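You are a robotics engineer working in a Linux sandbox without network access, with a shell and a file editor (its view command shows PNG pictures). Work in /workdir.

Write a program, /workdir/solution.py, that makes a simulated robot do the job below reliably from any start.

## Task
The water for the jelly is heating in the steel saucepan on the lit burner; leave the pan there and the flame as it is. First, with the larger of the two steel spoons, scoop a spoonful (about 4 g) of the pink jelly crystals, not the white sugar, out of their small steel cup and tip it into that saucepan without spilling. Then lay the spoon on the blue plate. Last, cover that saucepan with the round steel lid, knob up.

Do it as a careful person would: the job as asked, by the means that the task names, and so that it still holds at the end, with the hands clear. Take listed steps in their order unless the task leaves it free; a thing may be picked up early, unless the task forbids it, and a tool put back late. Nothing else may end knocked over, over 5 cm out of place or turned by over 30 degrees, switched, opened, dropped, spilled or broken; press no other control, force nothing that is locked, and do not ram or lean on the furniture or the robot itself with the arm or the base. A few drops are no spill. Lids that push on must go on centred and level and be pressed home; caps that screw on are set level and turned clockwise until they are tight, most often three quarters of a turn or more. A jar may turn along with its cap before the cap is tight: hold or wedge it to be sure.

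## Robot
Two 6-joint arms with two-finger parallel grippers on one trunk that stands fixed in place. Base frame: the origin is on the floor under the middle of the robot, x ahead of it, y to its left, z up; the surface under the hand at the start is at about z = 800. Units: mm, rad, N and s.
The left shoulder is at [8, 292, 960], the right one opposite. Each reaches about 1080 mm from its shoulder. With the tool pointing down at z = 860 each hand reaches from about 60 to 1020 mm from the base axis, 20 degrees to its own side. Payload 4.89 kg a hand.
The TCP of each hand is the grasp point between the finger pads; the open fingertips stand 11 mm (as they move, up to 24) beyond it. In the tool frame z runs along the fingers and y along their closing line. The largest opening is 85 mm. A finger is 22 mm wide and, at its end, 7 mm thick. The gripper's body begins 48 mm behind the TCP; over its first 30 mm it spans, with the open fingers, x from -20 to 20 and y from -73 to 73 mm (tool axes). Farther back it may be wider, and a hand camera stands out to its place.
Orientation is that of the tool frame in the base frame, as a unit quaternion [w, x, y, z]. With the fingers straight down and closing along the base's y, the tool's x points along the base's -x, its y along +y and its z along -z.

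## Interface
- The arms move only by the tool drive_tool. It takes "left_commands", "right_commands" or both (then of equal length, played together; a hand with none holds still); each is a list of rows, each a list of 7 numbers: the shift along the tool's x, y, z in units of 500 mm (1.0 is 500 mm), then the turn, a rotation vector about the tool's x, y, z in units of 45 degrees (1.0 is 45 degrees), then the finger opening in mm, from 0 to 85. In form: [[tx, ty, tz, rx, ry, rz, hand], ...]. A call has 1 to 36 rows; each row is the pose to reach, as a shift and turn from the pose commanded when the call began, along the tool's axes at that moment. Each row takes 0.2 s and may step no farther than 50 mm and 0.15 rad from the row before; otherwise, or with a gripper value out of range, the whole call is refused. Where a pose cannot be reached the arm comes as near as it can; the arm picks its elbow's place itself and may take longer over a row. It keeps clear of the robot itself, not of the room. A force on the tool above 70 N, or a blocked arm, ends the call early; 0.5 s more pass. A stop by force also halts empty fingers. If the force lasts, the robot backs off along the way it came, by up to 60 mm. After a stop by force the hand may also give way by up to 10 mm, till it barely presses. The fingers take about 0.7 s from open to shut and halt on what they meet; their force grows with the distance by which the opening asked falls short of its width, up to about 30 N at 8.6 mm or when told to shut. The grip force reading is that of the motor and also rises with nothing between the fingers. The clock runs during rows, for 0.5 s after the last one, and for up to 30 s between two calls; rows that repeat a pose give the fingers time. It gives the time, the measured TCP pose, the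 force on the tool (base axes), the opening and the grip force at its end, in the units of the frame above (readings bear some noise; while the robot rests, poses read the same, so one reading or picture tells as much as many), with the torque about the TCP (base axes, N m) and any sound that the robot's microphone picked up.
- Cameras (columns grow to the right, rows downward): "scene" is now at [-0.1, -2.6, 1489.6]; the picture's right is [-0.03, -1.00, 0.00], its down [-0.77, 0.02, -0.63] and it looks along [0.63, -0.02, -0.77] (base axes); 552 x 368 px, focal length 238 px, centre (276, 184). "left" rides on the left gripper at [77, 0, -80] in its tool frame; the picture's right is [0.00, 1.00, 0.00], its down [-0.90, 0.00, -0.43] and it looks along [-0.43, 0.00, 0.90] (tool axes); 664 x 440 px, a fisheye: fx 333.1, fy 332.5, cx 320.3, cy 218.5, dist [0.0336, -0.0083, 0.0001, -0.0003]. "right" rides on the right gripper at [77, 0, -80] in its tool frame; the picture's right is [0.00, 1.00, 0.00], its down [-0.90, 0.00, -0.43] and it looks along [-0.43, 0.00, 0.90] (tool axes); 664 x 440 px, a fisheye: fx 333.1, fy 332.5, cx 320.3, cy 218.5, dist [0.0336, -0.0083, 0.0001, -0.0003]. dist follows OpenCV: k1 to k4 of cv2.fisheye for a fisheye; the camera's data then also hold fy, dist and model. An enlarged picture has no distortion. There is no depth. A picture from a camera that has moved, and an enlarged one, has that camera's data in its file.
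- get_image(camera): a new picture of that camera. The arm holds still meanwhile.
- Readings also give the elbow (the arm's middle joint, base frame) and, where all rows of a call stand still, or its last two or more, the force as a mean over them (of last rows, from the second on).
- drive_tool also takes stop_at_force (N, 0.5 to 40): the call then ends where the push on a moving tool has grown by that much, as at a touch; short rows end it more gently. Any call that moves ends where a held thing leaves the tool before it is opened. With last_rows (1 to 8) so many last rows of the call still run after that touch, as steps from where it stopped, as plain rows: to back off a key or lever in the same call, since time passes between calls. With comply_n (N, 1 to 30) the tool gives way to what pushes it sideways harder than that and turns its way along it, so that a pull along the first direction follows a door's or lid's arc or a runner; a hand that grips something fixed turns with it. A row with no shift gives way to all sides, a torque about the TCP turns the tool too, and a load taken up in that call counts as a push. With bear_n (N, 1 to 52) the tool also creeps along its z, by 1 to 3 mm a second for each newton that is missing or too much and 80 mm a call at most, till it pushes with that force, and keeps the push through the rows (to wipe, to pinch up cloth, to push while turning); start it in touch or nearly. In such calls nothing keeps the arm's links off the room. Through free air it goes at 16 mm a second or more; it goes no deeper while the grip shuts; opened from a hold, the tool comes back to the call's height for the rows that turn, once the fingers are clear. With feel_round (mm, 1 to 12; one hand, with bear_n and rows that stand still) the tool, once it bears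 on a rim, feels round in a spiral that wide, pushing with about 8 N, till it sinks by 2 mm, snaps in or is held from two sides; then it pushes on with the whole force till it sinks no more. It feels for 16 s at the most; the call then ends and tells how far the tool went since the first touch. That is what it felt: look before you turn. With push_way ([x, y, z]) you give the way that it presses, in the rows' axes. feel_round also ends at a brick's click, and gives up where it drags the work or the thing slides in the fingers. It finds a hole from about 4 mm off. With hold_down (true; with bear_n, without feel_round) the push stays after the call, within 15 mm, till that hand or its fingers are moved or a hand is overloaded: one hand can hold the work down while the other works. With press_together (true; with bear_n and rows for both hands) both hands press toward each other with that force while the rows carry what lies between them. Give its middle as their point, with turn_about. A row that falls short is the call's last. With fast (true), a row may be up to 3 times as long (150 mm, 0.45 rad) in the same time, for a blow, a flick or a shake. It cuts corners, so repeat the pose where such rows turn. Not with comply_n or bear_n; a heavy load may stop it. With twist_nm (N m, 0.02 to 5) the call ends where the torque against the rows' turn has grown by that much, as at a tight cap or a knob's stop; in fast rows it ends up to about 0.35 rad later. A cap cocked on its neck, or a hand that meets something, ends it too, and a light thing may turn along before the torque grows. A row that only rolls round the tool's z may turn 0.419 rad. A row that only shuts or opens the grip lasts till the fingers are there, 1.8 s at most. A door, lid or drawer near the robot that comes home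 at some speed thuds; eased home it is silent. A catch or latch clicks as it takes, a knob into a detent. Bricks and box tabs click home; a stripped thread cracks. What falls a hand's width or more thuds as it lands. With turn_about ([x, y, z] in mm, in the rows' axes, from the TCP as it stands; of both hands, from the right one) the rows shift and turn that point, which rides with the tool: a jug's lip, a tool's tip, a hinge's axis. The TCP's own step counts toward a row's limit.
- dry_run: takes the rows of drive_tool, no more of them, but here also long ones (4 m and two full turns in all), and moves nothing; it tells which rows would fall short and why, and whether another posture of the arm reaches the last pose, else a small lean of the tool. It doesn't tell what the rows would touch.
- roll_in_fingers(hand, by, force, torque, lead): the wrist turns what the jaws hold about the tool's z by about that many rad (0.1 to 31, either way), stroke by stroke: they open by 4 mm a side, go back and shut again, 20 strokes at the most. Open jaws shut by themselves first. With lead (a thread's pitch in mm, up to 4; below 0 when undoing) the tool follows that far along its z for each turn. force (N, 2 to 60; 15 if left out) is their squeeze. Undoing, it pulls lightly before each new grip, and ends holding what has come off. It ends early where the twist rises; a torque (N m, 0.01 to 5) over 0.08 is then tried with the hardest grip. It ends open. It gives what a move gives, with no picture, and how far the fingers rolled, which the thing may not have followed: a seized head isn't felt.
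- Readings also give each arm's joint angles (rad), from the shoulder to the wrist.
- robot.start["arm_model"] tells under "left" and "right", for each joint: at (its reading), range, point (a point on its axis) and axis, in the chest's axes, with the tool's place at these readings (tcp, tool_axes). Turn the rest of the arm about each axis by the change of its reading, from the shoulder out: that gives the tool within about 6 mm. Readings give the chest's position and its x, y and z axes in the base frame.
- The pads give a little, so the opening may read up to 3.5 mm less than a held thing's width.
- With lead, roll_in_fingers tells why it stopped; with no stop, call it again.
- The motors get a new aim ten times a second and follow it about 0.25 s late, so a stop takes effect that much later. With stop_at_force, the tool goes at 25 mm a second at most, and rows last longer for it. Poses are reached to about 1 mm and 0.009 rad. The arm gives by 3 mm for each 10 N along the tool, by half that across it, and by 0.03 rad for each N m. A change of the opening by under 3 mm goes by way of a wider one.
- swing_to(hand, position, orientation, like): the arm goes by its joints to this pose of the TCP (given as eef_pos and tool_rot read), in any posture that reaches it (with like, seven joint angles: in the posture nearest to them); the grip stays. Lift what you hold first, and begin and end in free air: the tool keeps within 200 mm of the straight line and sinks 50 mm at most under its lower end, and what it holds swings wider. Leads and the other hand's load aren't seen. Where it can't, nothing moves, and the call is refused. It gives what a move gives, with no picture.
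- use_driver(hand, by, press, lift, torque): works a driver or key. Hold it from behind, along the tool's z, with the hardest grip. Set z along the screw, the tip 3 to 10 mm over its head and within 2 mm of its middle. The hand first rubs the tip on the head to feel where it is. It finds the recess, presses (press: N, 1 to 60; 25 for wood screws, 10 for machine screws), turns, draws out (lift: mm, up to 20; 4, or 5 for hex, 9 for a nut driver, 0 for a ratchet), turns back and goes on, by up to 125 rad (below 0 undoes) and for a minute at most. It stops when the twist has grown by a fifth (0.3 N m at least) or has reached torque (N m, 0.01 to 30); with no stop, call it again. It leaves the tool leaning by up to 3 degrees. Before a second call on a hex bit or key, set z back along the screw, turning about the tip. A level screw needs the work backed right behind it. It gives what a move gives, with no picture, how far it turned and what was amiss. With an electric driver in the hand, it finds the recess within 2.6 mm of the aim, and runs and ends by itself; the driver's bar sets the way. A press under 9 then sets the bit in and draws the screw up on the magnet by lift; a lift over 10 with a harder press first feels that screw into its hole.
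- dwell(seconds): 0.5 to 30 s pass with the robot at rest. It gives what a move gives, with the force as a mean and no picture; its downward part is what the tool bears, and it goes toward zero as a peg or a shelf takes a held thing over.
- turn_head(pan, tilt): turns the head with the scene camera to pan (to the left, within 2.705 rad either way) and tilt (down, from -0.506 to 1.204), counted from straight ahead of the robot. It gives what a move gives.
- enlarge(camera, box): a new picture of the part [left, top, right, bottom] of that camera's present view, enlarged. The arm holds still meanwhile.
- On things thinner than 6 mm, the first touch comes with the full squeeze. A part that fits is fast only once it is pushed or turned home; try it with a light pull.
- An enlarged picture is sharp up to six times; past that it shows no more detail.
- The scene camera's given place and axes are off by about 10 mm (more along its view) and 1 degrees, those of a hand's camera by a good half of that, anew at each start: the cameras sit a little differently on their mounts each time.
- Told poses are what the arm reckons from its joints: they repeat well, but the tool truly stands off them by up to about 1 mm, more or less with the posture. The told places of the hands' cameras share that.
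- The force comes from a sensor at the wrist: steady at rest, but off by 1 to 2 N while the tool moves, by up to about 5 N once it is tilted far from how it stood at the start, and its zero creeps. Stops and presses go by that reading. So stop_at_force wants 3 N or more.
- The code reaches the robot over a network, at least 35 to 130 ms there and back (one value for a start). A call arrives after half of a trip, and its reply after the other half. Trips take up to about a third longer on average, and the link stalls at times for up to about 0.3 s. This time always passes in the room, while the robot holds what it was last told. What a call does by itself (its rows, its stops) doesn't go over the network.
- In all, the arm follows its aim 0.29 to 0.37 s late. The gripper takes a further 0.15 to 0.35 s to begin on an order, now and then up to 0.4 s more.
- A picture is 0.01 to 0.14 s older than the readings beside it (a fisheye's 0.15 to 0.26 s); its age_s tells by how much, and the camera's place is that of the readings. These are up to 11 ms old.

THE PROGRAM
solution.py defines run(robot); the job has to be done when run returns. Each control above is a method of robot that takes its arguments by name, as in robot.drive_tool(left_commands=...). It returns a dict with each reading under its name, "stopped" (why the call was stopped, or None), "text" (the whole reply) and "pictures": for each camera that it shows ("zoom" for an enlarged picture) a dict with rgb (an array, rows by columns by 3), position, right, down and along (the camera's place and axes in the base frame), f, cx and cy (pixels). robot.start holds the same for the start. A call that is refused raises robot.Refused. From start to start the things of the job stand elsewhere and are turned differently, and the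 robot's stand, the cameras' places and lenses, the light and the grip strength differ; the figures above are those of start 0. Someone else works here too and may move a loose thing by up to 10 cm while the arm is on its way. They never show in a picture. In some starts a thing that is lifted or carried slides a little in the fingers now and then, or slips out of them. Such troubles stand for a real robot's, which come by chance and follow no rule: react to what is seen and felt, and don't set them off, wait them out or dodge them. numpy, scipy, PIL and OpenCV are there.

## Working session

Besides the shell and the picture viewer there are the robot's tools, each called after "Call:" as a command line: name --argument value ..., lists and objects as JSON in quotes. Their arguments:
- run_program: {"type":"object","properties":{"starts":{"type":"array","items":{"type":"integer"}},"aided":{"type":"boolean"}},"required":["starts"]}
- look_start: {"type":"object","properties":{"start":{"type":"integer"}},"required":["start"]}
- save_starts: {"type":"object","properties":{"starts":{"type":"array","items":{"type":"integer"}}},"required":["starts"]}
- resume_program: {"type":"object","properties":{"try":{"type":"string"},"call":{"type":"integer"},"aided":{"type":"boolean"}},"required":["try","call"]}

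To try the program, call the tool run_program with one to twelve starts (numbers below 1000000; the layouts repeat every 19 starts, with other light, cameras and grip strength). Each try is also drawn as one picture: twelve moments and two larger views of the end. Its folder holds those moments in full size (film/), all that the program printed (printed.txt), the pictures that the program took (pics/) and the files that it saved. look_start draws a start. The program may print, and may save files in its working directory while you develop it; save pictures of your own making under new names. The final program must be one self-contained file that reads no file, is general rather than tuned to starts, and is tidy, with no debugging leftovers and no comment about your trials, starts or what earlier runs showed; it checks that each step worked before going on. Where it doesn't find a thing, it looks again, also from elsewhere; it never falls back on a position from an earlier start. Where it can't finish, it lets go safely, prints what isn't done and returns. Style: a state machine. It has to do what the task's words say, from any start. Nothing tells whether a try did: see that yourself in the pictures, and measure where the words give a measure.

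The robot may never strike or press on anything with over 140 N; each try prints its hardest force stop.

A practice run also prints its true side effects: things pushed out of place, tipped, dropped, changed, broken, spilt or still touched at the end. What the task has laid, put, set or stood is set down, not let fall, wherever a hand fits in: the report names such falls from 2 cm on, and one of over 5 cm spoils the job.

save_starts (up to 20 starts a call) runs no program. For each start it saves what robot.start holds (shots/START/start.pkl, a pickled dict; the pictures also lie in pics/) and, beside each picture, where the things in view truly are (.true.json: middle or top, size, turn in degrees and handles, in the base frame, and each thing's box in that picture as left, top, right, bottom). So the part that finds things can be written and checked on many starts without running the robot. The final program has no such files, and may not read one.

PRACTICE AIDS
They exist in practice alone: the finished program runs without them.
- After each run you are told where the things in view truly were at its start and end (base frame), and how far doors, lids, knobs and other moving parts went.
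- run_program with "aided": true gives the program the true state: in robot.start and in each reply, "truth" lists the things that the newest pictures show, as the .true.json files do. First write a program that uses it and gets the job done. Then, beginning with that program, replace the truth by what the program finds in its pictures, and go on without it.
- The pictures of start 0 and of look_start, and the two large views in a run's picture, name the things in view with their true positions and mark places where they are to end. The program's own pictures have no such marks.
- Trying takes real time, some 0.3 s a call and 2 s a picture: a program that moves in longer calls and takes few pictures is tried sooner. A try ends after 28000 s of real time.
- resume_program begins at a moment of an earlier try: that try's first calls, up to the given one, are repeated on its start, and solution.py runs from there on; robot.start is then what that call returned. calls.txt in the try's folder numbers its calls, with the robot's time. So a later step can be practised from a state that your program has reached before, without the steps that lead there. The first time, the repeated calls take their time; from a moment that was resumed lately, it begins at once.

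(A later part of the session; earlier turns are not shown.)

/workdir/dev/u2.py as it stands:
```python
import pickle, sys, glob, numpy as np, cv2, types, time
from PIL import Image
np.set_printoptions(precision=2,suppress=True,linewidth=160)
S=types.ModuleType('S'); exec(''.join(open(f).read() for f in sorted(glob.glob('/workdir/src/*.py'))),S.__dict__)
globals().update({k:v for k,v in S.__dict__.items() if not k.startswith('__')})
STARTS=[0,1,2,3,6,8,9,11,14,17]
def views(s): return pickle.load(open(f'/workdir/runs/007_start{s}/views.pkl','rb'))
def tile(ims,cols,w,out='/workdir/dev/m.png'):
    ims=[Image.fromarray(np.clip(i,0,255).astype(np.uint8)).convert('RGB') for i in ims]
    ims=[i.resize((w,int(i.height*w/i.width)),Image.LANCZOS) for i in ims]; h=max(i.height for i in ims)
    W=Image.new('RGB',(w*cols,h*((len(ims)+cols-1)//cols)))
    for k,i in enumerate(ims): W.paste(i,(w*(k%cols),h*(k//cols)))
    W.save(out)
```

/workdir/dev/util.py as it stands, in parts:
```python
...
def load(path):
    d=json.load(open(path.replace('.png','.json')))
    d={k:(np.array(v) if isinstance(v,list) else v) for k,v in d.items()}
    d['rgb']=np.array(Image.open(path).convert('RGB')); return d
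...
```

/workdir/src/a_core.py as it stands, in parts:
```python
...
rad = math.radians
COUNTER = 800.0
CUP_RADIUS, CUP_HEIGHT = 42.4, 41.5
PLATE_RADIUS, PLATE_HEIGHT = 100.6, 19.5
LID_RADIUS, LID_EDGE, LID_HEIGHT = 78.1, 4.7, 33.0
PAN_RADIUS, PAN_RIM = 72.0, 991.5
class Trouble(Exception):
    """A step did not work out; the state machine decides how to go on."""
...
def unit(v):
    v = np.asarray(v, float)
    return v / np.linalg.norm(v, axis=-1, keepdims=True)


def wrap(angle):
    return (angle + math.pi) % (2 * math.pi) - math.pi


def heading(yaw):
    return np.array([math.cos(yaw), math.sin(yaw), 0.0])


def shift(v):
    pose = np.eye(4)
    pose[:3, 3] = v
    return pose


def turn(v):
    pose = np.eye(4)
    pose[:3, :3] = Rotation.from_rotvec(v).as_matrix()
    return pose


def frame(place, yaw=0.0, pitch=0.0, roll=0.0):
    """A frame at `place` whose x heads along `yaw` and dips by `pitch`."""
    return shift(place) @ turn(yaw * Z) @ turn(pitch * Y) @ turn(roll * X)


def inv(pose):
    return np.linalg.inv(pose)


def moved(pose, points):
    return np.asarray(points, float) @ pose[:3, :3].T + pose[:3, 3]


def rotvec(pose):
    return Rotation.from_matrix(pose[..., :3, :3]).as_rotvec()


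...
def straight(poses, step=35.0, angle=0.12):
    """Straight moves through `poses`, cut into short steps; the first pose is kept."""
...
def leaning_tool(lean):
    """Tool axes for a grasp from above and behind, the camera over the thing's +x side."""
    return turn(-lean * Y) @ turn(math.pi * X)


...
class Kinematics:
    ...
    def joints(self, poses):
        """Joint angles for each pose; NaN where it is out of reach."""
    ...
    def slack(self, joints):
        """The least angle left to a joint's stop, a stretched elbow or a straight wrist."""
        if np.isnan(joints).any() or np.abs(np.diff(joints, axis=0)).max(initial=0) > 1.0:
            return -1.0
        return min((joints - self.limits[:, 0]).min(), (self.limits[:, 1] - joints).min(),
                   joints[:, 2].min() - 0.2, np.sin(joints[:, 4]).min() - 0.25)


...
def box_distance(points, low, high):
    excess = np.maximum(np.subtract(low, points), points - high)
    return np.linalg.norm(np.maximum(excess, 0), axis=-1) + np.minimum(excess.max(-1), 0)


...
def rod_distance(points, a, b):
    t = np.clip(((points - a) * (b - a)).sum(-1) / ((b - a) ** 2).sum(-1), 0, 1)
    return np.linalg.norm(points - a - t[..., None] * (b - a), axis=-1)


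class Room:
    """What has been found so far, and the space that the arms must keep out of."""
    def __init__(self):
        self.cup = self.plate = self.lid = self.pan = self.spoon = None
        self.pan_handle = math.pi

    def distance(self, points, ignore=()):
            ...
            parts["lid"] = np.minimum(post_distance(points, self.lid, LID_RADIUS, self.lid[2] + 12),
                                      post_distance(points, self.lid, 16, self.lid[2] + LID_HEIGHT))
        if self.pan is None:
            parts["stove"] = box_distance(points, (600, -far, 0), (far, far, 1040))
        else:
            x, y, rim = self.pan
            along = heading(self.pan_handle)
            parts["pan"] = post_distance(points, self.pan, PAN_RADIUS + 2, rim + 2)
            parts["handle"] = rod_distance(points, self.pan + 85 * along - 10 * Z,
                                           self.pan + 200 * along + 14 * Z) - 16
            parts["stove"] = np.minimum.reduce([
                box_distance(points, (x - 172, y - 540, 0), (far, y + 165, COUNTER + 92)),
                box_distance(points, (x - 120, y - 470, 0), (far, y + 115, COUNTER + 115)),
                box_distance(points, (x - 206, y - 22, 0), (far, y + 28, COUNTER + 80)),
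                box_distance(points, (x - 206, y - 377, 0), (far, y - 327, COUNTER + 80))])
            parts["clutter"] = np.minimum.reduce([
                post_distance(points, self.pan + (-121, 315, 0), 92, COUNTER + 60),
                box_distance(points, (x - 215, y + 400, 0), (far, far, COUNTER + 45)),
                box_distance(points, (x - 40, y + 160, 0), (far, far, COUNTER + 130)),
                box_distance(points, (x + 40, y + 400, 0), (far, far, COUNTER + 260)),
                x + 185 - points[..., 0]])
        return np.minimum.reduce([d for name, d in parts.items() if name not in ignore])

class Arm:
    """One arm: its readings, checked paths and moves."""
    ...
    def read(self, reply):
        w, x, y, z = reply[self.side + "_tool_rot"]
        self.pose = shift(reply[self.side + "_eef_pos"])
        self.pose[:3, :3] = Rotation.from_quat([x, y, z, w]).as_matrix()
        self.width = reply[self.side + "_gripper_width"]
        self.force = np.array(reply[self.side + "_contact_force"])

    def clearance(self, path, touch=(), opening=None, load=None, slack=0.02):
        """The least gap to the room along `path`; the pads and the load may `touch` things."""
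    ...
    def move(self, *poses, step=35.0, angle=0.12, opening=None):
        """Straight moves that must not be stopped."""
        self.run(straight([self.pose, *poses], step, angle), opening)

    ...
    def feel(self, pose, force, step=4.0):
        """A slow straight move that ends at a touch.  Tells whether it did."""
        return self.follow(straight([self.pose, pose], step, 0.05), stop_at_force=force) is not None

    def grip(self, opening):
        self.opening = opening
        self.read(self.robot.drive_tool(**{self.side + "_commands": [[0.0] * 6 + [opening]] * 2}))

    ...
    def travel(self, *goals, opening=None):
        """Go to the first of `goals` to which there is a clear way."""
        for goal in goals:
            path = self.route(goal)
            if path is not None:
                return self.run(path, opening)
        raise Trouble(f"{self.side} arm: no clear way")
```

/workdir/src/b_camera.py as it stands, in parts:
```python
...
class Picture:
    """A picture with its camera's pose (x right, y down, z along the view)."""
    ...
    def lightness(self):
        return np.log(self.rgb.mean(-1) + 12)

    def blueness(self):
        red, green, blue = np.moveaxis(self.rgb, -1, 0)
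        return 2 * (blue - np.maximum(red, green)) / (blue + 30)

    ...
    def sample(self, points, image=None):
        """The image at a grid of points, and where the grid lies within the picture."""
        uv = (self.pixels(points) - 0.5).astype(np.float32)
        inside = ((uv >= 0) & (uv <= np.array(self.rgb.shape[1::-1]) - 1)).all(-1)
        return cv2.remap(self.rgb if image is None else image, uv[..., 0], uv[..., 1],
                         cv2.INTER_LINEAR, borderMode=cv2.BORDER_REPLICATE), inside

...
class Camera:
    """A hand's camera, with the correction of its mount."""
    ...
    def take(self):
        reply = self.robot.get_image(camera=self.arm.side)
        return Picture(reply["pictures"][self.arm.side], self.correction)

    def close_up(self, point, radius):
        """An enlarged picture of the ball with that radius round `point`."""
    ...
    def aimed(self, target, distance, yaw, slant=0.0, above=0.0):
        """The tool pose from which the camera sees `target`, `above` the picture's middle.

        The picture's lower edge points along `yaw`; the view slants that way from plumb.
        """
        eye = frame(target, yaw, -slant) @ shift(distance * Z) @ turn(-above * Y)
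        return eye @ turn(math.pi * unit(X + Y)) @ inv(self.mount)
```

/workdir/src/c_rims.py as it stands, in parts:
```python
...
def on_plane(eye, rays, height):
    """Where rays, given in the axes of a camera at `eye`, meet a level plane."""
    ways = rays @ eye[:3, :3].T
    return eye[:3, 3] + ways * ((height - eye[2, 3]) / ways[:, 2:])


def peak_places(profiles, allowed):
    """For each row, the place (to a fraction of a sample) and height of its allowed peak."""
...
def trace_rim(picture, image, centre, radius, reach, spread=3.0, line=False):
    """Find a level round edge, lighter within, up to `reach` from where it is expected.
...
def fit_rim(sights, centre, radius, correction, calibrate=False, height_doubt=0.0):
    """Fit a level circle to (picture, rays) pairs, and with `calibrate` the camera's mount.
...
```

View /workdir/dev/m.png

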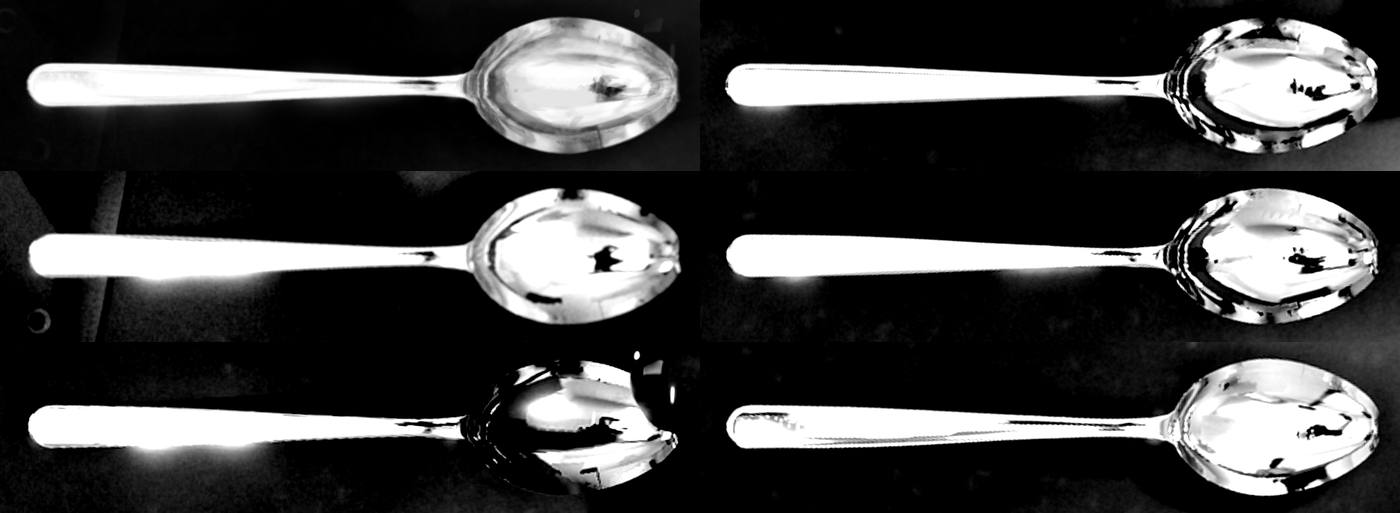

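```bash
cd /workdir; cat > src/d_find.py <<'E'


# ---------------------------------------------------------------- the spoon's outline

# Along the lying spoon from its middle: place, half width and height of the upper edge.
SPOON_SHAPE = np.array([
    (-94, 1.5, 2.5), (-91, 5.0, 2.2), (-87, 6.1, 1.9), (-75, 6.1, 1.6), (-60, 5.8, 2.8),
    (-40, 5.1, 6.0), (-20, 4.1, 9.5), (0, 3.2, 13.0), (15, 2.6, 15.5), (26, 2.5, 16.5),
    (33, 3.3, 15.7), (36, 7.3, 14.3), (40, 12.0, 13.0), (45, 15.8, 12.2), (50, 18.1, 11.7),
    (56, 19.4, 11.5), (62, 19.7, 11.5), (68, 19.2, 11.5), (74, 17.8, 11.7), (80, 15.5, 11.9),
    (86, 12.3, 12.1), (91, 8.6, 12.4), (94, 5.0, 12.5), (95, 0.0, 12.5)])
TIP, BOWL = np.array([95.0, 0, 12.3]), np.array([64.0, 0, 11.5])


def spoon_outline(first):
    """Points on the spoon's edge from place `first` to the tip, and their outward normals."""
    length = np.r_[0, np.cumsum(np.linalg.norm(np.diff(SPOON_SHAPE, axis=0), axis=1))]
    marks = np.arange(0.5, length[-1], 2.0)
    side = np.stack([np.interp(marks, length, column) for column in SPOON_SHAPE.T], axis=1)
    normals = unit(np.cross(Z, np.gradient(side, axis=0)))[side[:, 0] >= first]
    side = side[side[:, 0] >= first]
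    return np.vstack([side, side * (1, -1, 1)]), np.vstack([normals, normals * (1, -1, 1)])


def fit_outline(picture, pose_of, ranges, first=-95.0, doubt=None):
    """Fit the spoon's outline: `pose_of` maps parameters, searched within `ranges`, to a pose.

    Returns the parameters and the share of the outline on which an edge shows.
    """
    points, normals = spoon_outline(first)
    light, grain = picture.lightness(), picture.grain(moved(pose_of(0 * ranges), BOWL))
    doubt = ranges if doubt is None else doubt
    trials = np.stack(np.meshgrid(*[np.linspace(-1, 1, 2 * math.ceil(r / 1.3) + 1) * r
                                    for r in ranges]), axis=-1).reshape(-1, len(ranges))
    zero = moved(pose_of(0 * ranges), points)
    slopes = np.stack([moved(pose_of(e), points) - zero for e in np.eye(len(ranges))])
    soft = cv2.GaussianBlur(light, (0, 0), max(0.7, 0.6 / grain))
    places = zero + np.einsum("tp,pnk->tnk", trials, slopes)
    outward = 1.3 * normals @ pose_of(0 * ranges)[:3, :3].T
    fall = picture.sample(places - outward, soft)[0] - picture.sample(places + outward, soft)[0]
    best = trials[np.tanh(fall / 0.4).mean(1).argmax()]
    for reach in (2.0, 1.2, 0.8):
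        pose, steps = pose_of(best), np.arange(-4, 4.01, 0.1)
        across = points[:, None] + steps[None, :, None] * normals[:, None]
        strip, inside = picture.sample(moved(pose, across), light)
        blur = max(0.3, 0.8 * grain)
        smooth = cv2.GaussianBlur(strip, (0, 1), blur / 0.1)
        fall = -np.gradient(smooth, 0.1, axis=1) * blur * 2.5 * inside
        index, strength = peak_places(fall, np.abs(steps) <= reach)
        offsets = steps[0] + 0.1 * index
        shows = (strength > 0.12) & (np.abs(offsets) < reach)
        rays = picture.rays(moved(pose, points + offsets[:, None] * normals))[shows]

        def residuals(p):
            eye = inv(pose_of(p)) @ picture.pose
            hits = on_plane(eye, rays, points[shows, 2:])
            return np.r_[((hits - points[shows]) * normals[shows]).sum(1), 0.5 * p / doubt]

        best = least_squares(residuals, best, loss="soft_l1", f_scale=0.25).x
    return best, shows.mean()


def fit_lying_spoon(picture, pose, reach, first=-95.0):
    """The pose of a spoon that lies within `reach` of `pose`, and how well it shows."""
    def pose_of(p):
        return pose @ frame((p[0], p[1], 0), p[2] / 90)

    best, share = fit_outline(picture, pose_of, np.array([reach, reach, 0.7 * reach + 2]), first)
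    return pose_of(best), share


# ---------------------------------------------------------------- searching the counter

class Overview:
    """A picture laid out as a map of the room; every finder gives (score, where)."""

    CELL = 2.0

    def __init__(self, picture, low, high):
        self.picture = picture
        xs, ys = (np.arange(a, b, self.CELL) for a, b in zip(low, high))
        self.grid = np.stack(np.broadcast_arrays(xs[None, :], ys[:, None], 0.0), axis=-1)
        self.light = picture.lightness()

    def layer(self, image, height):
        shrink = self.CELL / self.picture.grain(self.grid.mean((0, 1)) + height * Z)
        if shrink > 1.5:
            image = cv2.GaussianBlur(image, (0, 0), 0.4 * shrink)
        return self.picture.sample(self.grid + height * Z, image)

    def kernel_axes(self, reach):
        span = np.arange(-math.ceil(reach / self.CELL), math.ceil(reach / self.CELL) + 1)
        return np.meshgrid(span * self.CELL, span * self.CELL)

    @staticmethod
    def mean_under(layer, weights, total=None):
        weights = (weights / (np.sum(weights) if total is None else total)).astype(np.float32)
        return cv2.filter2D(layer.astype(np.float32), -1, weights, borderType=cv2.BORDER_CONSTANT)

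    def disc(self, image, height, radius, hole=-1.0):
        distance = np.hypot(*self.kernel_axes(radius))
        layer, inside = self.layer(image, height)
        return self.mean_under(layer * inside, (distance <= radius) & (distance > hole))

    def ring(self, image, height, radius, line=False):
        """How far round each place an edge, lighter within (or a light line), runs."""
        layer, inside = self.layer(image, height)
        slope_y, slope_x = np.gradient(cv2.GaussianBlur(layer, (0, 0), 0.9))
        x, y = self.kernel_axes(radius + 6)
        angle, band = np.arctan2(y, x), np.exp(-0.5 * ((np.hypot(x, y) - radius) / 1.8) ** 2)
        if line:
            along = np.gradient(slope_x, axis=1), np.gradient(slope_y, axis=0)
            field = 2 * (along[0] - along[1] + 2j * np.gradient(slope_x, axis=0))
            field, angle = field * (along[0] + along[1] < 0), 2 * angle
        else:
            field = slope_x + 1j * slope_y
        field = -field / (np.abs(field) + 0.05) * inside
        return (self.mean_under(field.real, band * np.cos(angle), band.sum())
                + self.mean_under(field.imag, band * np.sin(angle), band.sum())).clip(0)

    def best(self, scores, height):
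        row, column = np.unravel_index(scores.argmax(), scores.shape)
        return float(scores[row, column]), self.grid[row, column] + height * Z

    def plate(self):
        blue, height = self.picture.blueness(), COUNTER + PLATE_HEIGHT
        filled = self.disc((blue > 0.4).astype(np.float32), height, PLATE_RADIUS - 12)
        return self.best(self.ring(blue, height, PLATE_RADIUS) * filled, COUNTER)

    def cup(self):
        red, green, blue = np.moveaxis(cv2.GaussianBlur(self.picture.rgb, (0, 0), 1.0), -1, 0)
        pink = np.clip(((red - green) / (red + 20) - 0.03) / 0.1, 0, 1) * (blue > 0.8 * green)
        filled = self.disc(pink, COUNTER + 28, 24)
        return self.best(self.ring(self.light, COUNTER + CUP_HEIGHT, CUP_RADIUS) * filled, COUNTER)

    def lid(self, base=COUNTER):
        top = base + LID_HEIGHT - 3
        knob = self.disc(self.light, top, 40, 24) - self.disc(self.light, top, 11)
        rim = self.ring(self.light, base + LID_EDGE, LID_RADIUS)
        return self.best(rim * np.clip(0.3 + knob / 0.4, 0, 1), base)

    def pan(self):
        blue = self.picture.blueness()
        bright = self.picture.rgb[..., 2] > 90
        tongues = cv2.morphologyEx(((blue > 0.55) & bright).astype(np.float32), cv2.MORPH_TOPHAT,
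                                   np.ones((15, 15), np.uint8))
        flame = self.disc(tongues, PAN_RIM - 82, 95, 40)
        rim = self.ring(self.light, PAN_RIM, PAN_RADIUS, line=True)
        return self.best(rim * np.clip(flame / 0.04, 0, 1), PAN_RIM)

    def spoon(self, base=COUNTER):
        """Every part of the spoon must be lighter than what lies on both sides of it."""
        layer, inside = self.layer(self.light, base + 10)
        x, y = self.kernel_axes(104)
        found = (0.0, None)
        for yaw in np.radians(np.arange(0, 360, 4.0)):
            along, aside = x * math.cos(yaw) + y * math.sin(yaw), y * math.cos(yaw) - x * math.sin(yaw)
            half = np.interp(along, SPOON_SHAPE[:, 0], SPOON_SHAPE[:, 1])
            contrasts = []
            for first, last in ((-92, -50), (-50, -10), (-10, 28), (40, 92)):
                part = (along > first) & (along <= last)
                core = part & (np.abs(aside) <= np.maximum(half - 1, 2))
                flanks = [part & (s * aside > half + 3) & (s * aside < half + 9) for s in (-1, 1)]
                contrasts.append(np.minimum(*[self.mean_under(
                    layer, core / core.sum() - flank / flank.sum(), 1.0) for flank in flanks]))
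            contrasts = np.tanh(np.array(contrasts) / 0.8)
            score, place = self.best((contrasts.min(0) + contrasts.mean(0)) / 2 * inside, base)
            if score > found[0]:
                found = (score, frame(place, yaw))
        return found
E
python3 - <<'E'
s=open('/workdir/src/c_rims.py').read()
s=s.replace('''    """Where rays, given in the axes of a camera at `eye`, meet a level plane."""''','''    """Where rays, given in the axes of a camera at `eye`, come down to `height`."""''')
open('/workdir/src/c_rims.py','w').write(s)
E
cd dev; cat > t_find.py <<'E'
from u2 import *
I=np.eye(4); CORR=pickle.load(open('corr.pkl','rb'))
N={'plate':'side plate','cup':'steel cup of jelly crystals','lid':'saucepan lid','spoon':'steel spoon'}
for s in STARTS:
    v=views(s); T=v['truth']; line=f'{s:2d}'
    for pn in ('survey_r','survey_l'):
        t0=time.time(); o=Overview(Picture(v[pn],I),(200,-620),(860,760)); line+=' | '
        for n in N:
            sc,w=getattr(o,n)(); p=w[:3,3] if n=='spoon' else w
            line+=f" {n} {sc:.2f} {np.linalg.norm(p[:2]-T[N[n]]['centre'][:2]):4.0f}"
            if n=='spoon': line+=f" {np.degrees(wrap(math.atan2(w[1,0],w[0,0])-rad(T[N[n]]['yaw']))):3.0f}"
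    sc,w=Overview(Picture(v['stove'],I),(600,-450),(1150,450)).pan(); line+=f" | pan {sc:.2f} {np.linalg.norm(w[:2]-T['steel saucepan']['centre'][:2]-[69,-5.5]):.0f}"
    t=T['steel spoon']; true=frame([*t['centre'][:2],800],rad(t['yaw'])); t1=time.time()
    p,sh=fit_lying_spoon(Picture(v['spoon0'],CORR[s,'cup']),true@frame([7,-8,0],.05),14); e=inv(true)@p
    print(line,'| fit',e[:2,3].round(1),np.degrees(rotvec(e))[2].round(1),round(sh,2),round(t1-t0,1),round(time.time()-t1,1))
E
python3 t_find.py
```

```text
 0 |  plate 0.74    1 cup 0.71    2 lid 0.78    6 spoon 0.72    3   1 |  plate 0.58    6 cup 0.81    6 lid 0.83    6 spoon 0.81   13  -3 | pan 0.70 2 | fit [ 0.9 -2.4] 0.2 0.91 7.5 0.6
 1 |  plate 0.74    5 cup 0.53    5 lid 0.84    9 spoon 0.61    7  -2 |  plate 0.60    8 cup 0.79    5 lid 0.84    3 spoon 0.74    9  -6 | pan 0.71 4 | fit [0.1 1.1] 0.9 0.91 6.9 0.5
 2 |  plate 0.70   12 cup 0.75   13 lid 0.81   16 spoon 0.85   13  -1 |  plate 0.60   28 cup 0.83   15 lid 0.81    9 spoon 0.87   22  -5 | pan 0.74 10 | fit [ 0.7 -0.2] 1.2 0.89 7.3 0.5
 3 |  plate 0.75   10 cup 0.81   14 lid 0.82   21 spoon 0.62   13   1 |  plate 0.65    8 cup 0.80    5 lid 0.85    3 spoon 0.86    5  -3 | pan 0.60 6 | fit [ 0.9 -2.1] 0.4 0.92 7.7 0.5
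 6 |  plate 0.71    1 cup 0.73    4 lid 0.81    6 spoon 0.36  557  87 |  plate 0.65    9 cup 0.80    8 lid 0.84    5 spoon 0.86   16  -1 | pan 0.73 2 | fit [ 2.2 -0.8] 1.7 0.83 6.9 0.5
 8 |  plate 0.72    9 cup 0.76   11 lid 0.75   13 spoon 0.84    9   1 |  plate 0.58    6 cup 0.70    4 lid 0.79    4 spoon 0.89    4  -3 | pan 0.71 12 | fit [-0.7 -1.8] 0.4 0.93 6.6 0.5
 9 |  plate 0.76    7 cup 0.72    7 lid 0.83   11 spoon 0.82    8   3 |  plate 0.64    6 cup 0.81    2 lid 0.85    1 spoon 0.83    2  -5 | pan 0.70 2 | fit [-2.8 -2.1] -0.1 0.93 6.2 0.5
11 |  plate 0.74   12 cup 0.78   16 lid 0.82   18 spoon 0.74   11  -1 |  plate 0.59    6 cup 0.56    6 lid 0.82    6 spoon 0.85    8   3 | pan 0.74 13 | fit [ 0.5 -0.7] -0.3 0.89 6.5 0.5
14 |  plate 0.74   11 cup 0.80   10 lid 0.82   14 spoon 0.37    7   0 |  plate 0.44    6 cup 0.79    3 lid 0.79    2 spoon 0.85    1  -4 | pan 0.72 8 | fit [-1.7 -2.3] -1.1 0.91 6.6 0.5
17 |  plate 0.77    4 cup 0.77    5 lid 0.80    6 spoon 0.60    8  -2 |  plate 0.70    9 cup 0.79    5 lid 0.83    4 spoon 0.82   12  -6 | pan 0.70 7 | fit [ 1.2 -0.9] -0.1 0.95 6.6 0.5
```

```bash
cd /workdir; python3 - <<'E'
s=open('src/a_core.py').read()
s=s.replace('''                box_distance(points, (x - 206, y - 22, 0), (far, y + 28, COUNTER + 80)),
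                box_distance(points, (x - 206, y - 377, 0), (far, y - 327, COUNTER + 80))])''','''                *(box_distance(points, (x - 205, y + knob - 24, COUNTER + 32),
                               (far, y + knob + 24, COUNTER + 80)) for knob in (3, -352))])''')
s=s.replace("self.cup = self.plate = self.lid = self.pan = self.spoon = None","self.cup = self.plate = self.lid = self.pan = None")
s=s.replace('''            parts["handle"] = rod_distance(points, self.pan + 85 * along - 10 * Z,
                                           self.pan + 200 * along + 14 * Z) - 16''','''            parts["handle"] = rod_distance(points, self.pan + 88 * along - 8 * Z,
                                           self.pan + 202 * along + 24 * Z) - 17''')
open('src/a_core.py','w').write(s)
E
cat > src/f_job.py <<'E'


# ---------------------------------------------------------------- the job

# The spoon as spheres (x, y, z, radius) in its own frame.
SPOON_SPHERES = np.array([(-88, 0, 2, 7), (-68, 0, 2, 7), (-45, 0, 5, 7), (12, 0, 14, 5),
                          (28, 0, 15, 5), (46, 0, 8, 11), (62, 9, 7, 11), (62, -9, 7, 11),
                          (76, 5, 7, 11), (76, -5, 7, 11), (88, 0, 9, 8)], float)
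PINCH = np.array([-9.0, 0, 10.5])

# The scoop: the tip's place ahead of the cup's middle, its height, and the spoon's dip.
SCOOP = ((-3, 52, 55), (-3, 29, 55), (2, 16, 52), (12, 10, 43), (23, 11, 32), (27, 20, 24),
         (28, 30, 16), (29, 40, 9), (29, 52, 0))


def spoon_grasp(lean):
    """The tool's pose in the lying spoon's frame, the pads' corners just over the counter."""
    return shift((-13, 0, 1.0)) @ leaning_tool(lean) @ shift((11, 0, -24))


def carried(spheres, pose):
    return np.c_[moved(pose, spheres[:, :3]), spheres[:, 3]]


class Job:
    """The state machine: each state is a method that returns the next one."""

    def __init__(self, robot):
        self.robot, self.room = robot, Room()
        self.right, self.left = (Arm(robot, side, self.room) for side in ("right", "left"))
        self.cameras = {arm: Camera(robot, arm) for arm in (self.right, self.left)}
        self.spoon = None
        self.in_hand = None
        self.depth = 0.0

    # ---- looking

    def park(self, arm):
        side = 1 if arm is self.left else -1
        arm.travel(*(frame((x, side * 500, 1250)) @ turn(math.pi * Y) for x in (380, 450)))

    def look(self, arm, target, radius, distance, yaws=(0, 30, -30, 60, -60), slant=6, above=12):
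        """A close-up of `target` from the first of these sides that the arm can get to."""
        camera = self.cameras[arm]
        arm.travel(*(camera.aimed(target, distance + farther, rad(yaw), rad(slant + more), rad(above))
                     for more, farther in ((0, 0), (15, 0), (-15, 0), (15, 80), (30, 80))
                     for yaw in yaws))
        return camera.close_up(target, radius)

    def overview(self, arm, x, y):
        arm.travel(frame((x, y, 1260)) @ turn(math.pi * Y))
        return Overview(self.cameras[arm].take(), (230, y - 560), (840, y + 560))

    def survey(self):
        views = [self.overview(self.right, 480, -160), self.overview(self.left, 480, 330)]
        found = {name: max((getattr(view, name)() for view in views), key=lambda f: f[0])
                 for name in ("cup", "plate", "lid", "spoon")}
        print({n: round(f[0], 2) for n, f in found.items()})
        self.room.cup, self.room.plate, self.room.lid, self.spoon = (f[1] for f in found.values())
        self.park(self.left)

    def calibrate(self, arm, centre, radius, specs):
        camera, sights = self.cameras[arm], []
        for distance, yaws, slant, above in specs:
            picture = self.look(arm, centre, radius + 32, distance, yaws, slant, above)
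            rays, share = trace_rim(picture, picture.lightness(), centre, radius, 26, 5)
            sights.append((picture, rays))
        centre, correction, misfit = fit_rim(sights, centre, radius, None, calibrate=True)
        print("calibrated", centre.round(1), correction[:3, 3].round(1), round(misfit, 2))
        camera.correction = correction
        return centre

    def find_pan(self, arm):
        camera = self.cameras[arm]
        arm.travel(camera.aimed(np.array([860, 0, 950.0]), 500, rad(15), rad(40), rad(10)))
        score, self.room.pan = Overview(camera.take(), (600, -450), (1150, 450)).pan()
        print("pan", score, self.room.pan)

    def measure_pan(self, arm):
        side = 1 if arm is self.right else -1
        pan = self.room.pan
        picture = self.look(arm, pan, 115, 330, (side * 22, side * 10, side * 35), 32)
        rays, share = trace_rim(picture, picture.lightness(), pan, PAN_RADIUS, 26, 3, line=True)
        self.room.pan, _, misfit = fit_rim([(picture, rays)], pan, PAN_RADIUS,
                                           self.cameras[arm].correction)
        print("pan", self.room.pan.round(1), share, round(misfit, 2))

    # ---- the spoon

    def holding(self, point, pose):
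        """The tool pose that puts that point of the held spoon at `pose`."""
        return pose @ shift(-point) @ inv(self.in_hand)

    def take_in_hand(self, pose):
        self.in_hand = pose
        self.right.load = carried(SPOON_SPHERES, pose)

    def plan_spoon_grasp(self, lean):
        """The clearest (hover, grasp, opening, way out), or None."""
        arm, grasp, plans = self.right, spoon_grasp(lean), []
        load = carried(SPOON_SPHERES, inv(grasp))
        for skew in (0, 4, -4, 8, -8):
            spoon = self.spoon @ shift(PINCH) @ turn(rad(skew) * Z) @ shift(-PINCH)
            down = spoon @ grasp
            for back in (0, 25, 50):
                hover = spoon @ shift((-back, 0, 45)) @ grasp
                out = [down, spoon @ shift((0, 0, 5)) @ grasp, spoon @ shift((-back, 0, 8)) @ grasp,
                       hover]
                leaving = arm.clearance(straight(out, 12), ("counter",), 8, load)
                for opening in (34, 22):
                    coming = arm.clearance(straight([hover, down], 12), ("counter",), opening)
                    merit = min(coming, leaving, 12) - 0.5 * abs(skew) - 0.02 * back + 0.05 * opening
                    if min(coming, leaving) > 0:
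                        plans.append((merit, hover, down, opening, out))
        return max(plans, key=lambda plan: plan[0])[1:] if plans else None

    def grasp_spoon(self):
        arm, camera = self.right, self.cameras[self.right]
        picture = self.look(arm, self.spoon[:3, 3] + 10 * Z, 135, 300)
        self.spoon, share = fit_lying_spoon(picture, self.spoon, 20)
        print("spoon", self.spoon[:3, 3].round(1), np.degrees(rotvec(self.spoon)).round(1), share)
        hover, down, opening, out = self.plan_spoon_grasp(rad(40))
        arm.travel(hover, opening=opening)
        picture = camera.close_up(moved(self.spoon, (35, 0, 10)), 85)
        self.spoon, share = fit_lying_spoon(picture, self.spoon, 6, first=-25)
        print("spoon", self.spoon[:3, 3].round(1), np.degrees(rotvec(self.spoon)).round(1), share)
        hover, down, opening, out = self.plan_spoon_grasp(rad(40))
        arm.move(hover)
        touched = arm.feel(down, 6)
        arm.grip(0)
        print("gripped", touched, arm.width, arm.force)
        self.take_in_hand(inv(spoon_grasp(rad(40))))
        arm.move(*out[1:], step=15)
        self.see_spoon_in_hand()

    def see_spoon_in_hand(self):
        arm = self.right
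        before = arm.pose @ self.in_hand
        picture = self.cameras[arm].close_up(moved(before, (55, 0, 12)), 62)

        def pose_of(p):
            return (before @ frame(PINCH + (p[0], 0, p[3]), p[2] / 75, p[1] / 75, p[4] / 20)
                    @ shift(-PINCH))

        best, share = fit_outline(picture, pose_of, np.array([10.0, 12, 3, 0, 0]), 5,
                                  np.array([6.0, 6, 2, 1.5, 0.5]))
        print("in hand", best.round(1), round(share, 2), arm.width)
        self.take_in_hand(inv(arm.pose) @ pose_of(best))
        return picture

    def over_cup(self, yaw, ahead, height, dip, point=TIP, roll=0):
        place = self.room.cup + ahead * heading(yaw) + height * Z
        return self.holding(point, frame(place, yaw, rad(dip), rad(roll)))

    def scoop_poses(self, yaw):
        return [self.over_cup(yaw, ahead, height - self.depth * (height < 25), dip)
                for ahead, height, dip in SCOOP]

    def settle_poses(self, yaw):
        return [self.over_cup(yaw, 0, height, dip, BOWL) for height, dip in ((66, -8), (76, -17))]

    def pour_poses(self, yaw, side):
        return [self.holding(BOWL, frame(self.room.pan + height * Z, yaw, rad(dip), side * rad(roll)))
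                for height, dip, roll in ((75, 0, 0), (38, 4, 0), (24, 22, 30), (18, 35, 70),
                                          (18, 35, 108))]

    def carry_path(self, start, goal):
        """A clear path for the level, loaded spoon; None if there is none."""
        arm = self.right
        for back in (0, 60, 120):
            aside = shift(-back * X) @ start
            top = shift((goal[2, 3] - start[2, 3]) * Z) @ aside
            path = straight([start, shift(15 * Z) @ aside, top, goal], 22, 0.06)
            if arm.clearance(path, ("cup",)) > 10:
                return path
        return None

    def plan_transfer(self):
        """The headings for scooping and pouring, and the way to roll, with most room to spare."""
        arm = self.right

        def merit(poses, touch):
            path = straight(poses, 25, 0.2)
            room = arm.clearance(path, touch, slack=0.06)
            return room > 6 and min(room, 25) / 25 + min(arm.model.slack(arm.model.joints(path)), 0.3) / 0.3

        yaws = np.radians(np.arange(-180, 180, 10))
        scoops = [(merit([self.over_cup(yaw, 0, 85, 28, BOWL), *self.scoop_poses(yaw),
                          *self.settle_poses(yaw)], ("cup", "counter")), yaw) for yaw in yaws]
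        pours = [(merit(self.pour_poses(yaw, side), ("pan",)), yaw, side)
                 for yaw in yaws for side in (1, -1)]
        pairs = sorted(((a + b - 0.2 * abs(wrap(scoop - pour)), scoop, pour, side)
                        for a, scoop in scoops if a for b, pour, side in pours if b), reverse=True)
        for _, scoop, pour, side in pairs[:80]:
            if self.carry_path(self.over_cup(scoop, 0, 76, 0, BOWL),
                               self.pour_poses(pour, side)[0]) is not None:
                return scoop, pour, side
        raise Trouble("no way from the cup to the pan")

    def measure_cup(self, picture):
        centre = self.room.cup + CUP_HEIGHT * Z
        rays, share = trace_rim(picture, picture.lightness(), centre, CUP_RADIUS, 12, 1.5)
        centre, _, misfit = fit_rim([(picture, rays)], centre, CUP_RADIUS,
                                    self.cameras[self.right].correction)
        print("cup", (centre - self.room.cup).round(1), round(share, 2), round(misfit, 2))
        self.room.cup = centre - CUP_HEIGHT * Z
E
cd dev; cat > t_plan.py <<'E'
from u2 import *
import json
class Rb: pass
def truth(s):
    T={}
    for c in ['scene','left','right']:
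        for t in json.load(open(f'/workdir/shots/{s}/pics/000_{c}.true.json'))['things']: T.setdefault(t['name'],t)
    return T
def job_for(s):
    rb=Rb(); rb.start=pickle.load(open(f'/workdir/shots/{s}/start.pkl','rb')); T=truth(s); j=Job(rb); g=lambda n: np.array([*T[n]['centre'][:2],800.])
    j.room.cup,j.room.plate,j.room.lid=g('steel cup of jelly crystals'),g('side plate'),g('saucepan lid'); j.room.pan=g('steel saucepan')+[69,-5.5,191.5]; j.room.pan_handle=rad(175)
    j.spoon=frame(g('steel spoon'),rad(T['steel spoon']['yaw'])); return j
if __name__=='__main__':
  for s in range(19):
    j=job_for(s); t0=time.time(); p=j.plan_spoon_grasp(rad(40)); a=j.right
    line=f'{s} '+('NO GRASP' if p is None else f"skew {np.degrees(rotvec(inv(j.spoon)@p[1]@inv(spoon_grasp(rad(40)))))[2]:.0f} back {np.linalg.norm((p[0]-p[1])[:2,3]):.0f} open {p[2]} clr {a.clearance(p[1],('counter',),p[2]):.0f}")
    j.take_in_hand(inv(spoon_grasp(rad(40)))); a.opening=8
    try:
        sc,po,side=j.plan_transfer(); P=straight(j.pour_poses(po,side)); Q=straight(j.scoop_poses(sc)+j.settle_poses(sc))
        line+=f" | scoop {np.degrees(sc):.0f} clr {a.clearance(Q,('cup','counter')):.0f} sl {a.model.slack(a.model.joints(Q)):.2f} pour {np.degrees(po):.0f} {side} clr {a.clearance(P,('pan',)):.0f} sl {a.model.slack(a.model.joints(P)):.2f}"
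    except Trouble as e: line+=str(e)
    print(line,round(time.time()-t0,1))
E
python3 t_plan.py
```

```text
0 skew 0 back 0 open 34 clr 32 | scoop 90 clr 51 sl 0.31 pour 90 -1 clr 45 sl 0.43 0.3
1 skew 4 back 0 open 34 clr 32 | scoop 50 clr 13 sl 0.23 pour 80 -1 clr 38 sl 0.40 0.2
2 skew -0 back 0 open 34 clr 27 | scoop 90 clr 59 sl 0.32 pour 90 -1 clr 45 sl 0.43 0.3
3 skew 0 back 0 open 34 clr 32 | scoop 90 clr 59 sl 0.33 pour 90 -1 clr 45 sl 0.52 0.3
4 skew -0 back 0 open 34 clr 32 | scoop 80 clr 44 sl 0.47 pour 80 -1 clr 38 sl 0.54 0.2
5 skew 0 back 0 open 34 clr 32 | scoop 60 clr 24 sl 0.36 pour 80 -1 clr 38 sl 0.53 0.2
6 skew -0 back 50 open 34 clr 20 | scoop 80 clr 57 sl 0.41 pour 80 -1 clr 38 sl 0.40 0.3
7 skew 0 back 0 open 34 clr 25 | scoop 90 clr 59 sl 0.36 pour 90 -1 clr 45 sl 0.35 0.3
8 skew -0 back 0 open 34 clr 32 | scoop 90 clr 53 sl 0.46 pour 90 -1 clr 45 sl 0.35 0.3
9 NO GRASP | scoop 70 clr 30 sl 0.42 pour 80 -1 clr 38 sl 0.52 0.3
10 skew 0 back 0 open 34 clr 32 | scoop 90 clr 59 sl 0.33 pour 90 -1 clr 45 sl 0.50 0.3
11 skew -8 back 0 open 34 clr 4 | scoop 100 clr 53 sl 0.32 pour 100 -1 clr 31 sl 0.36 0.3
12 skew 0 back 0 open 34 clr 32 | scoop 90 clr 47 sl 0.31 pour 90 -1 clr 45 sl 0.43 0.3
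13 NO GRASP | scoop 80 clr 47 sl 0.44 pour 80 -1 clr 38 sl 0.54 0.3
14 skew -0 back 0 open 34 clr 23 | scoop 90 clr 59 sl 0.33 pour 90 -1 clr 45 sl 0.43 0.3
15 skew 0 back 0 open 34 clr 32 | scoop 90 clr 59 sl 0.32 pour 90 -1 clr 45 sl 0.49 0.3
16 skew 0 back 0 open 34 clr 32 | scoop 100 clr 59 sl 0.35 pour 100 -1 clr 31 sl 0.36 0.3
17 skew 0 back 0 open 34 clr 32 | scoop 90 clr 59 sl 0.37 pour 90 -1 clr 45 sl 0.35 0.2
18 skew -0 back 0 open 34 clr 32 | scoop 90 clr 59 sl 0.42 pour 90 -1 clr 45 sl 0.43 0.3
```

```bash
cd /workdir/dev; python3 - <<'E'
from t_plan import *
for s in (9,11,13):
    j=job_for(s); a=j.right
    for lean in (40,35,30,20,10,0,-10):
        g=j.spoon@spoon_grasp(rad(lean)); print(s,lean,j.plan_spoon_grasp(rad(lean)) is not None, round(a.clearance(g,('counter',),34),1), a.model.joints(g)[0]) if lean in (40,30,20,0) else 0
rng=np.random.default_rng(0); cnt={}
for k in range(300):
    j=job_for(k%19); c=j.spoon[:3,3]+[*rng.uniform(-80,80,2),0]; j.spoon=frame(c,rng.uniform(-np.pi,np.pi))
    sp=carried(SPOON_SPHERES,j.spoon)
    if (j.room.distance(sp[:,:3],('counter',))-sp[:,3]).min()<0 or c[0]<j.room.pan[0]-460: continue
    ok=[l for l in (40,30,20,10,0,-15) if j.plan_spoon_grasp(rad(l))][:1]
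    cnt[str(ok)]=cnt.get(str(ok),0)+1
print(cnt)
E
```

```text
9 40 False -16.7 [ 0.71  0.44  2.56  3.6   1.95 -2.64]
9 30 True 11.8 [ 0.64  0.31  2.51  3.27  1.84 -2.65]
9 20 True 24.2 [ 0.58  0.24  2.43  2.98  1.73 -2.67]
9 0 True 24.0 [ 0.49  0.23  2.23  2.47  1.57 -2.74]
11 40 True -19.7 [0.47 0.74 1.39 1.52 1.2  0.48]
11 30 True -8.9 [0.51 0.65 1.51 1.73 1.27 0.56]
11 20 True 25.1 [0.55 0.58 1.62 1.93 1.36 0.64]
11 0 True 37.0 [0.64 0.5  1.82 2.32 1.57 0.77]
13 40 False -13.1 [0.33 0.83 1.23 1.55 1.07 0.7 ]
13 30 True 1.0 [0.37 0.76 1.33 1.74 1.18 0.81]
13 20 True 15.7 [0.42 0.71 1.42 1.91 1.29 0.89]
13 0 True 37.0 [0.53 0.64 1.56 2.21 1.57 1.03]
{'[40]': 171, '[10]': 16, '[20]': 12, '[30]': 10, '[]': 3, '[0]': 4, '[-15]': 4}
```

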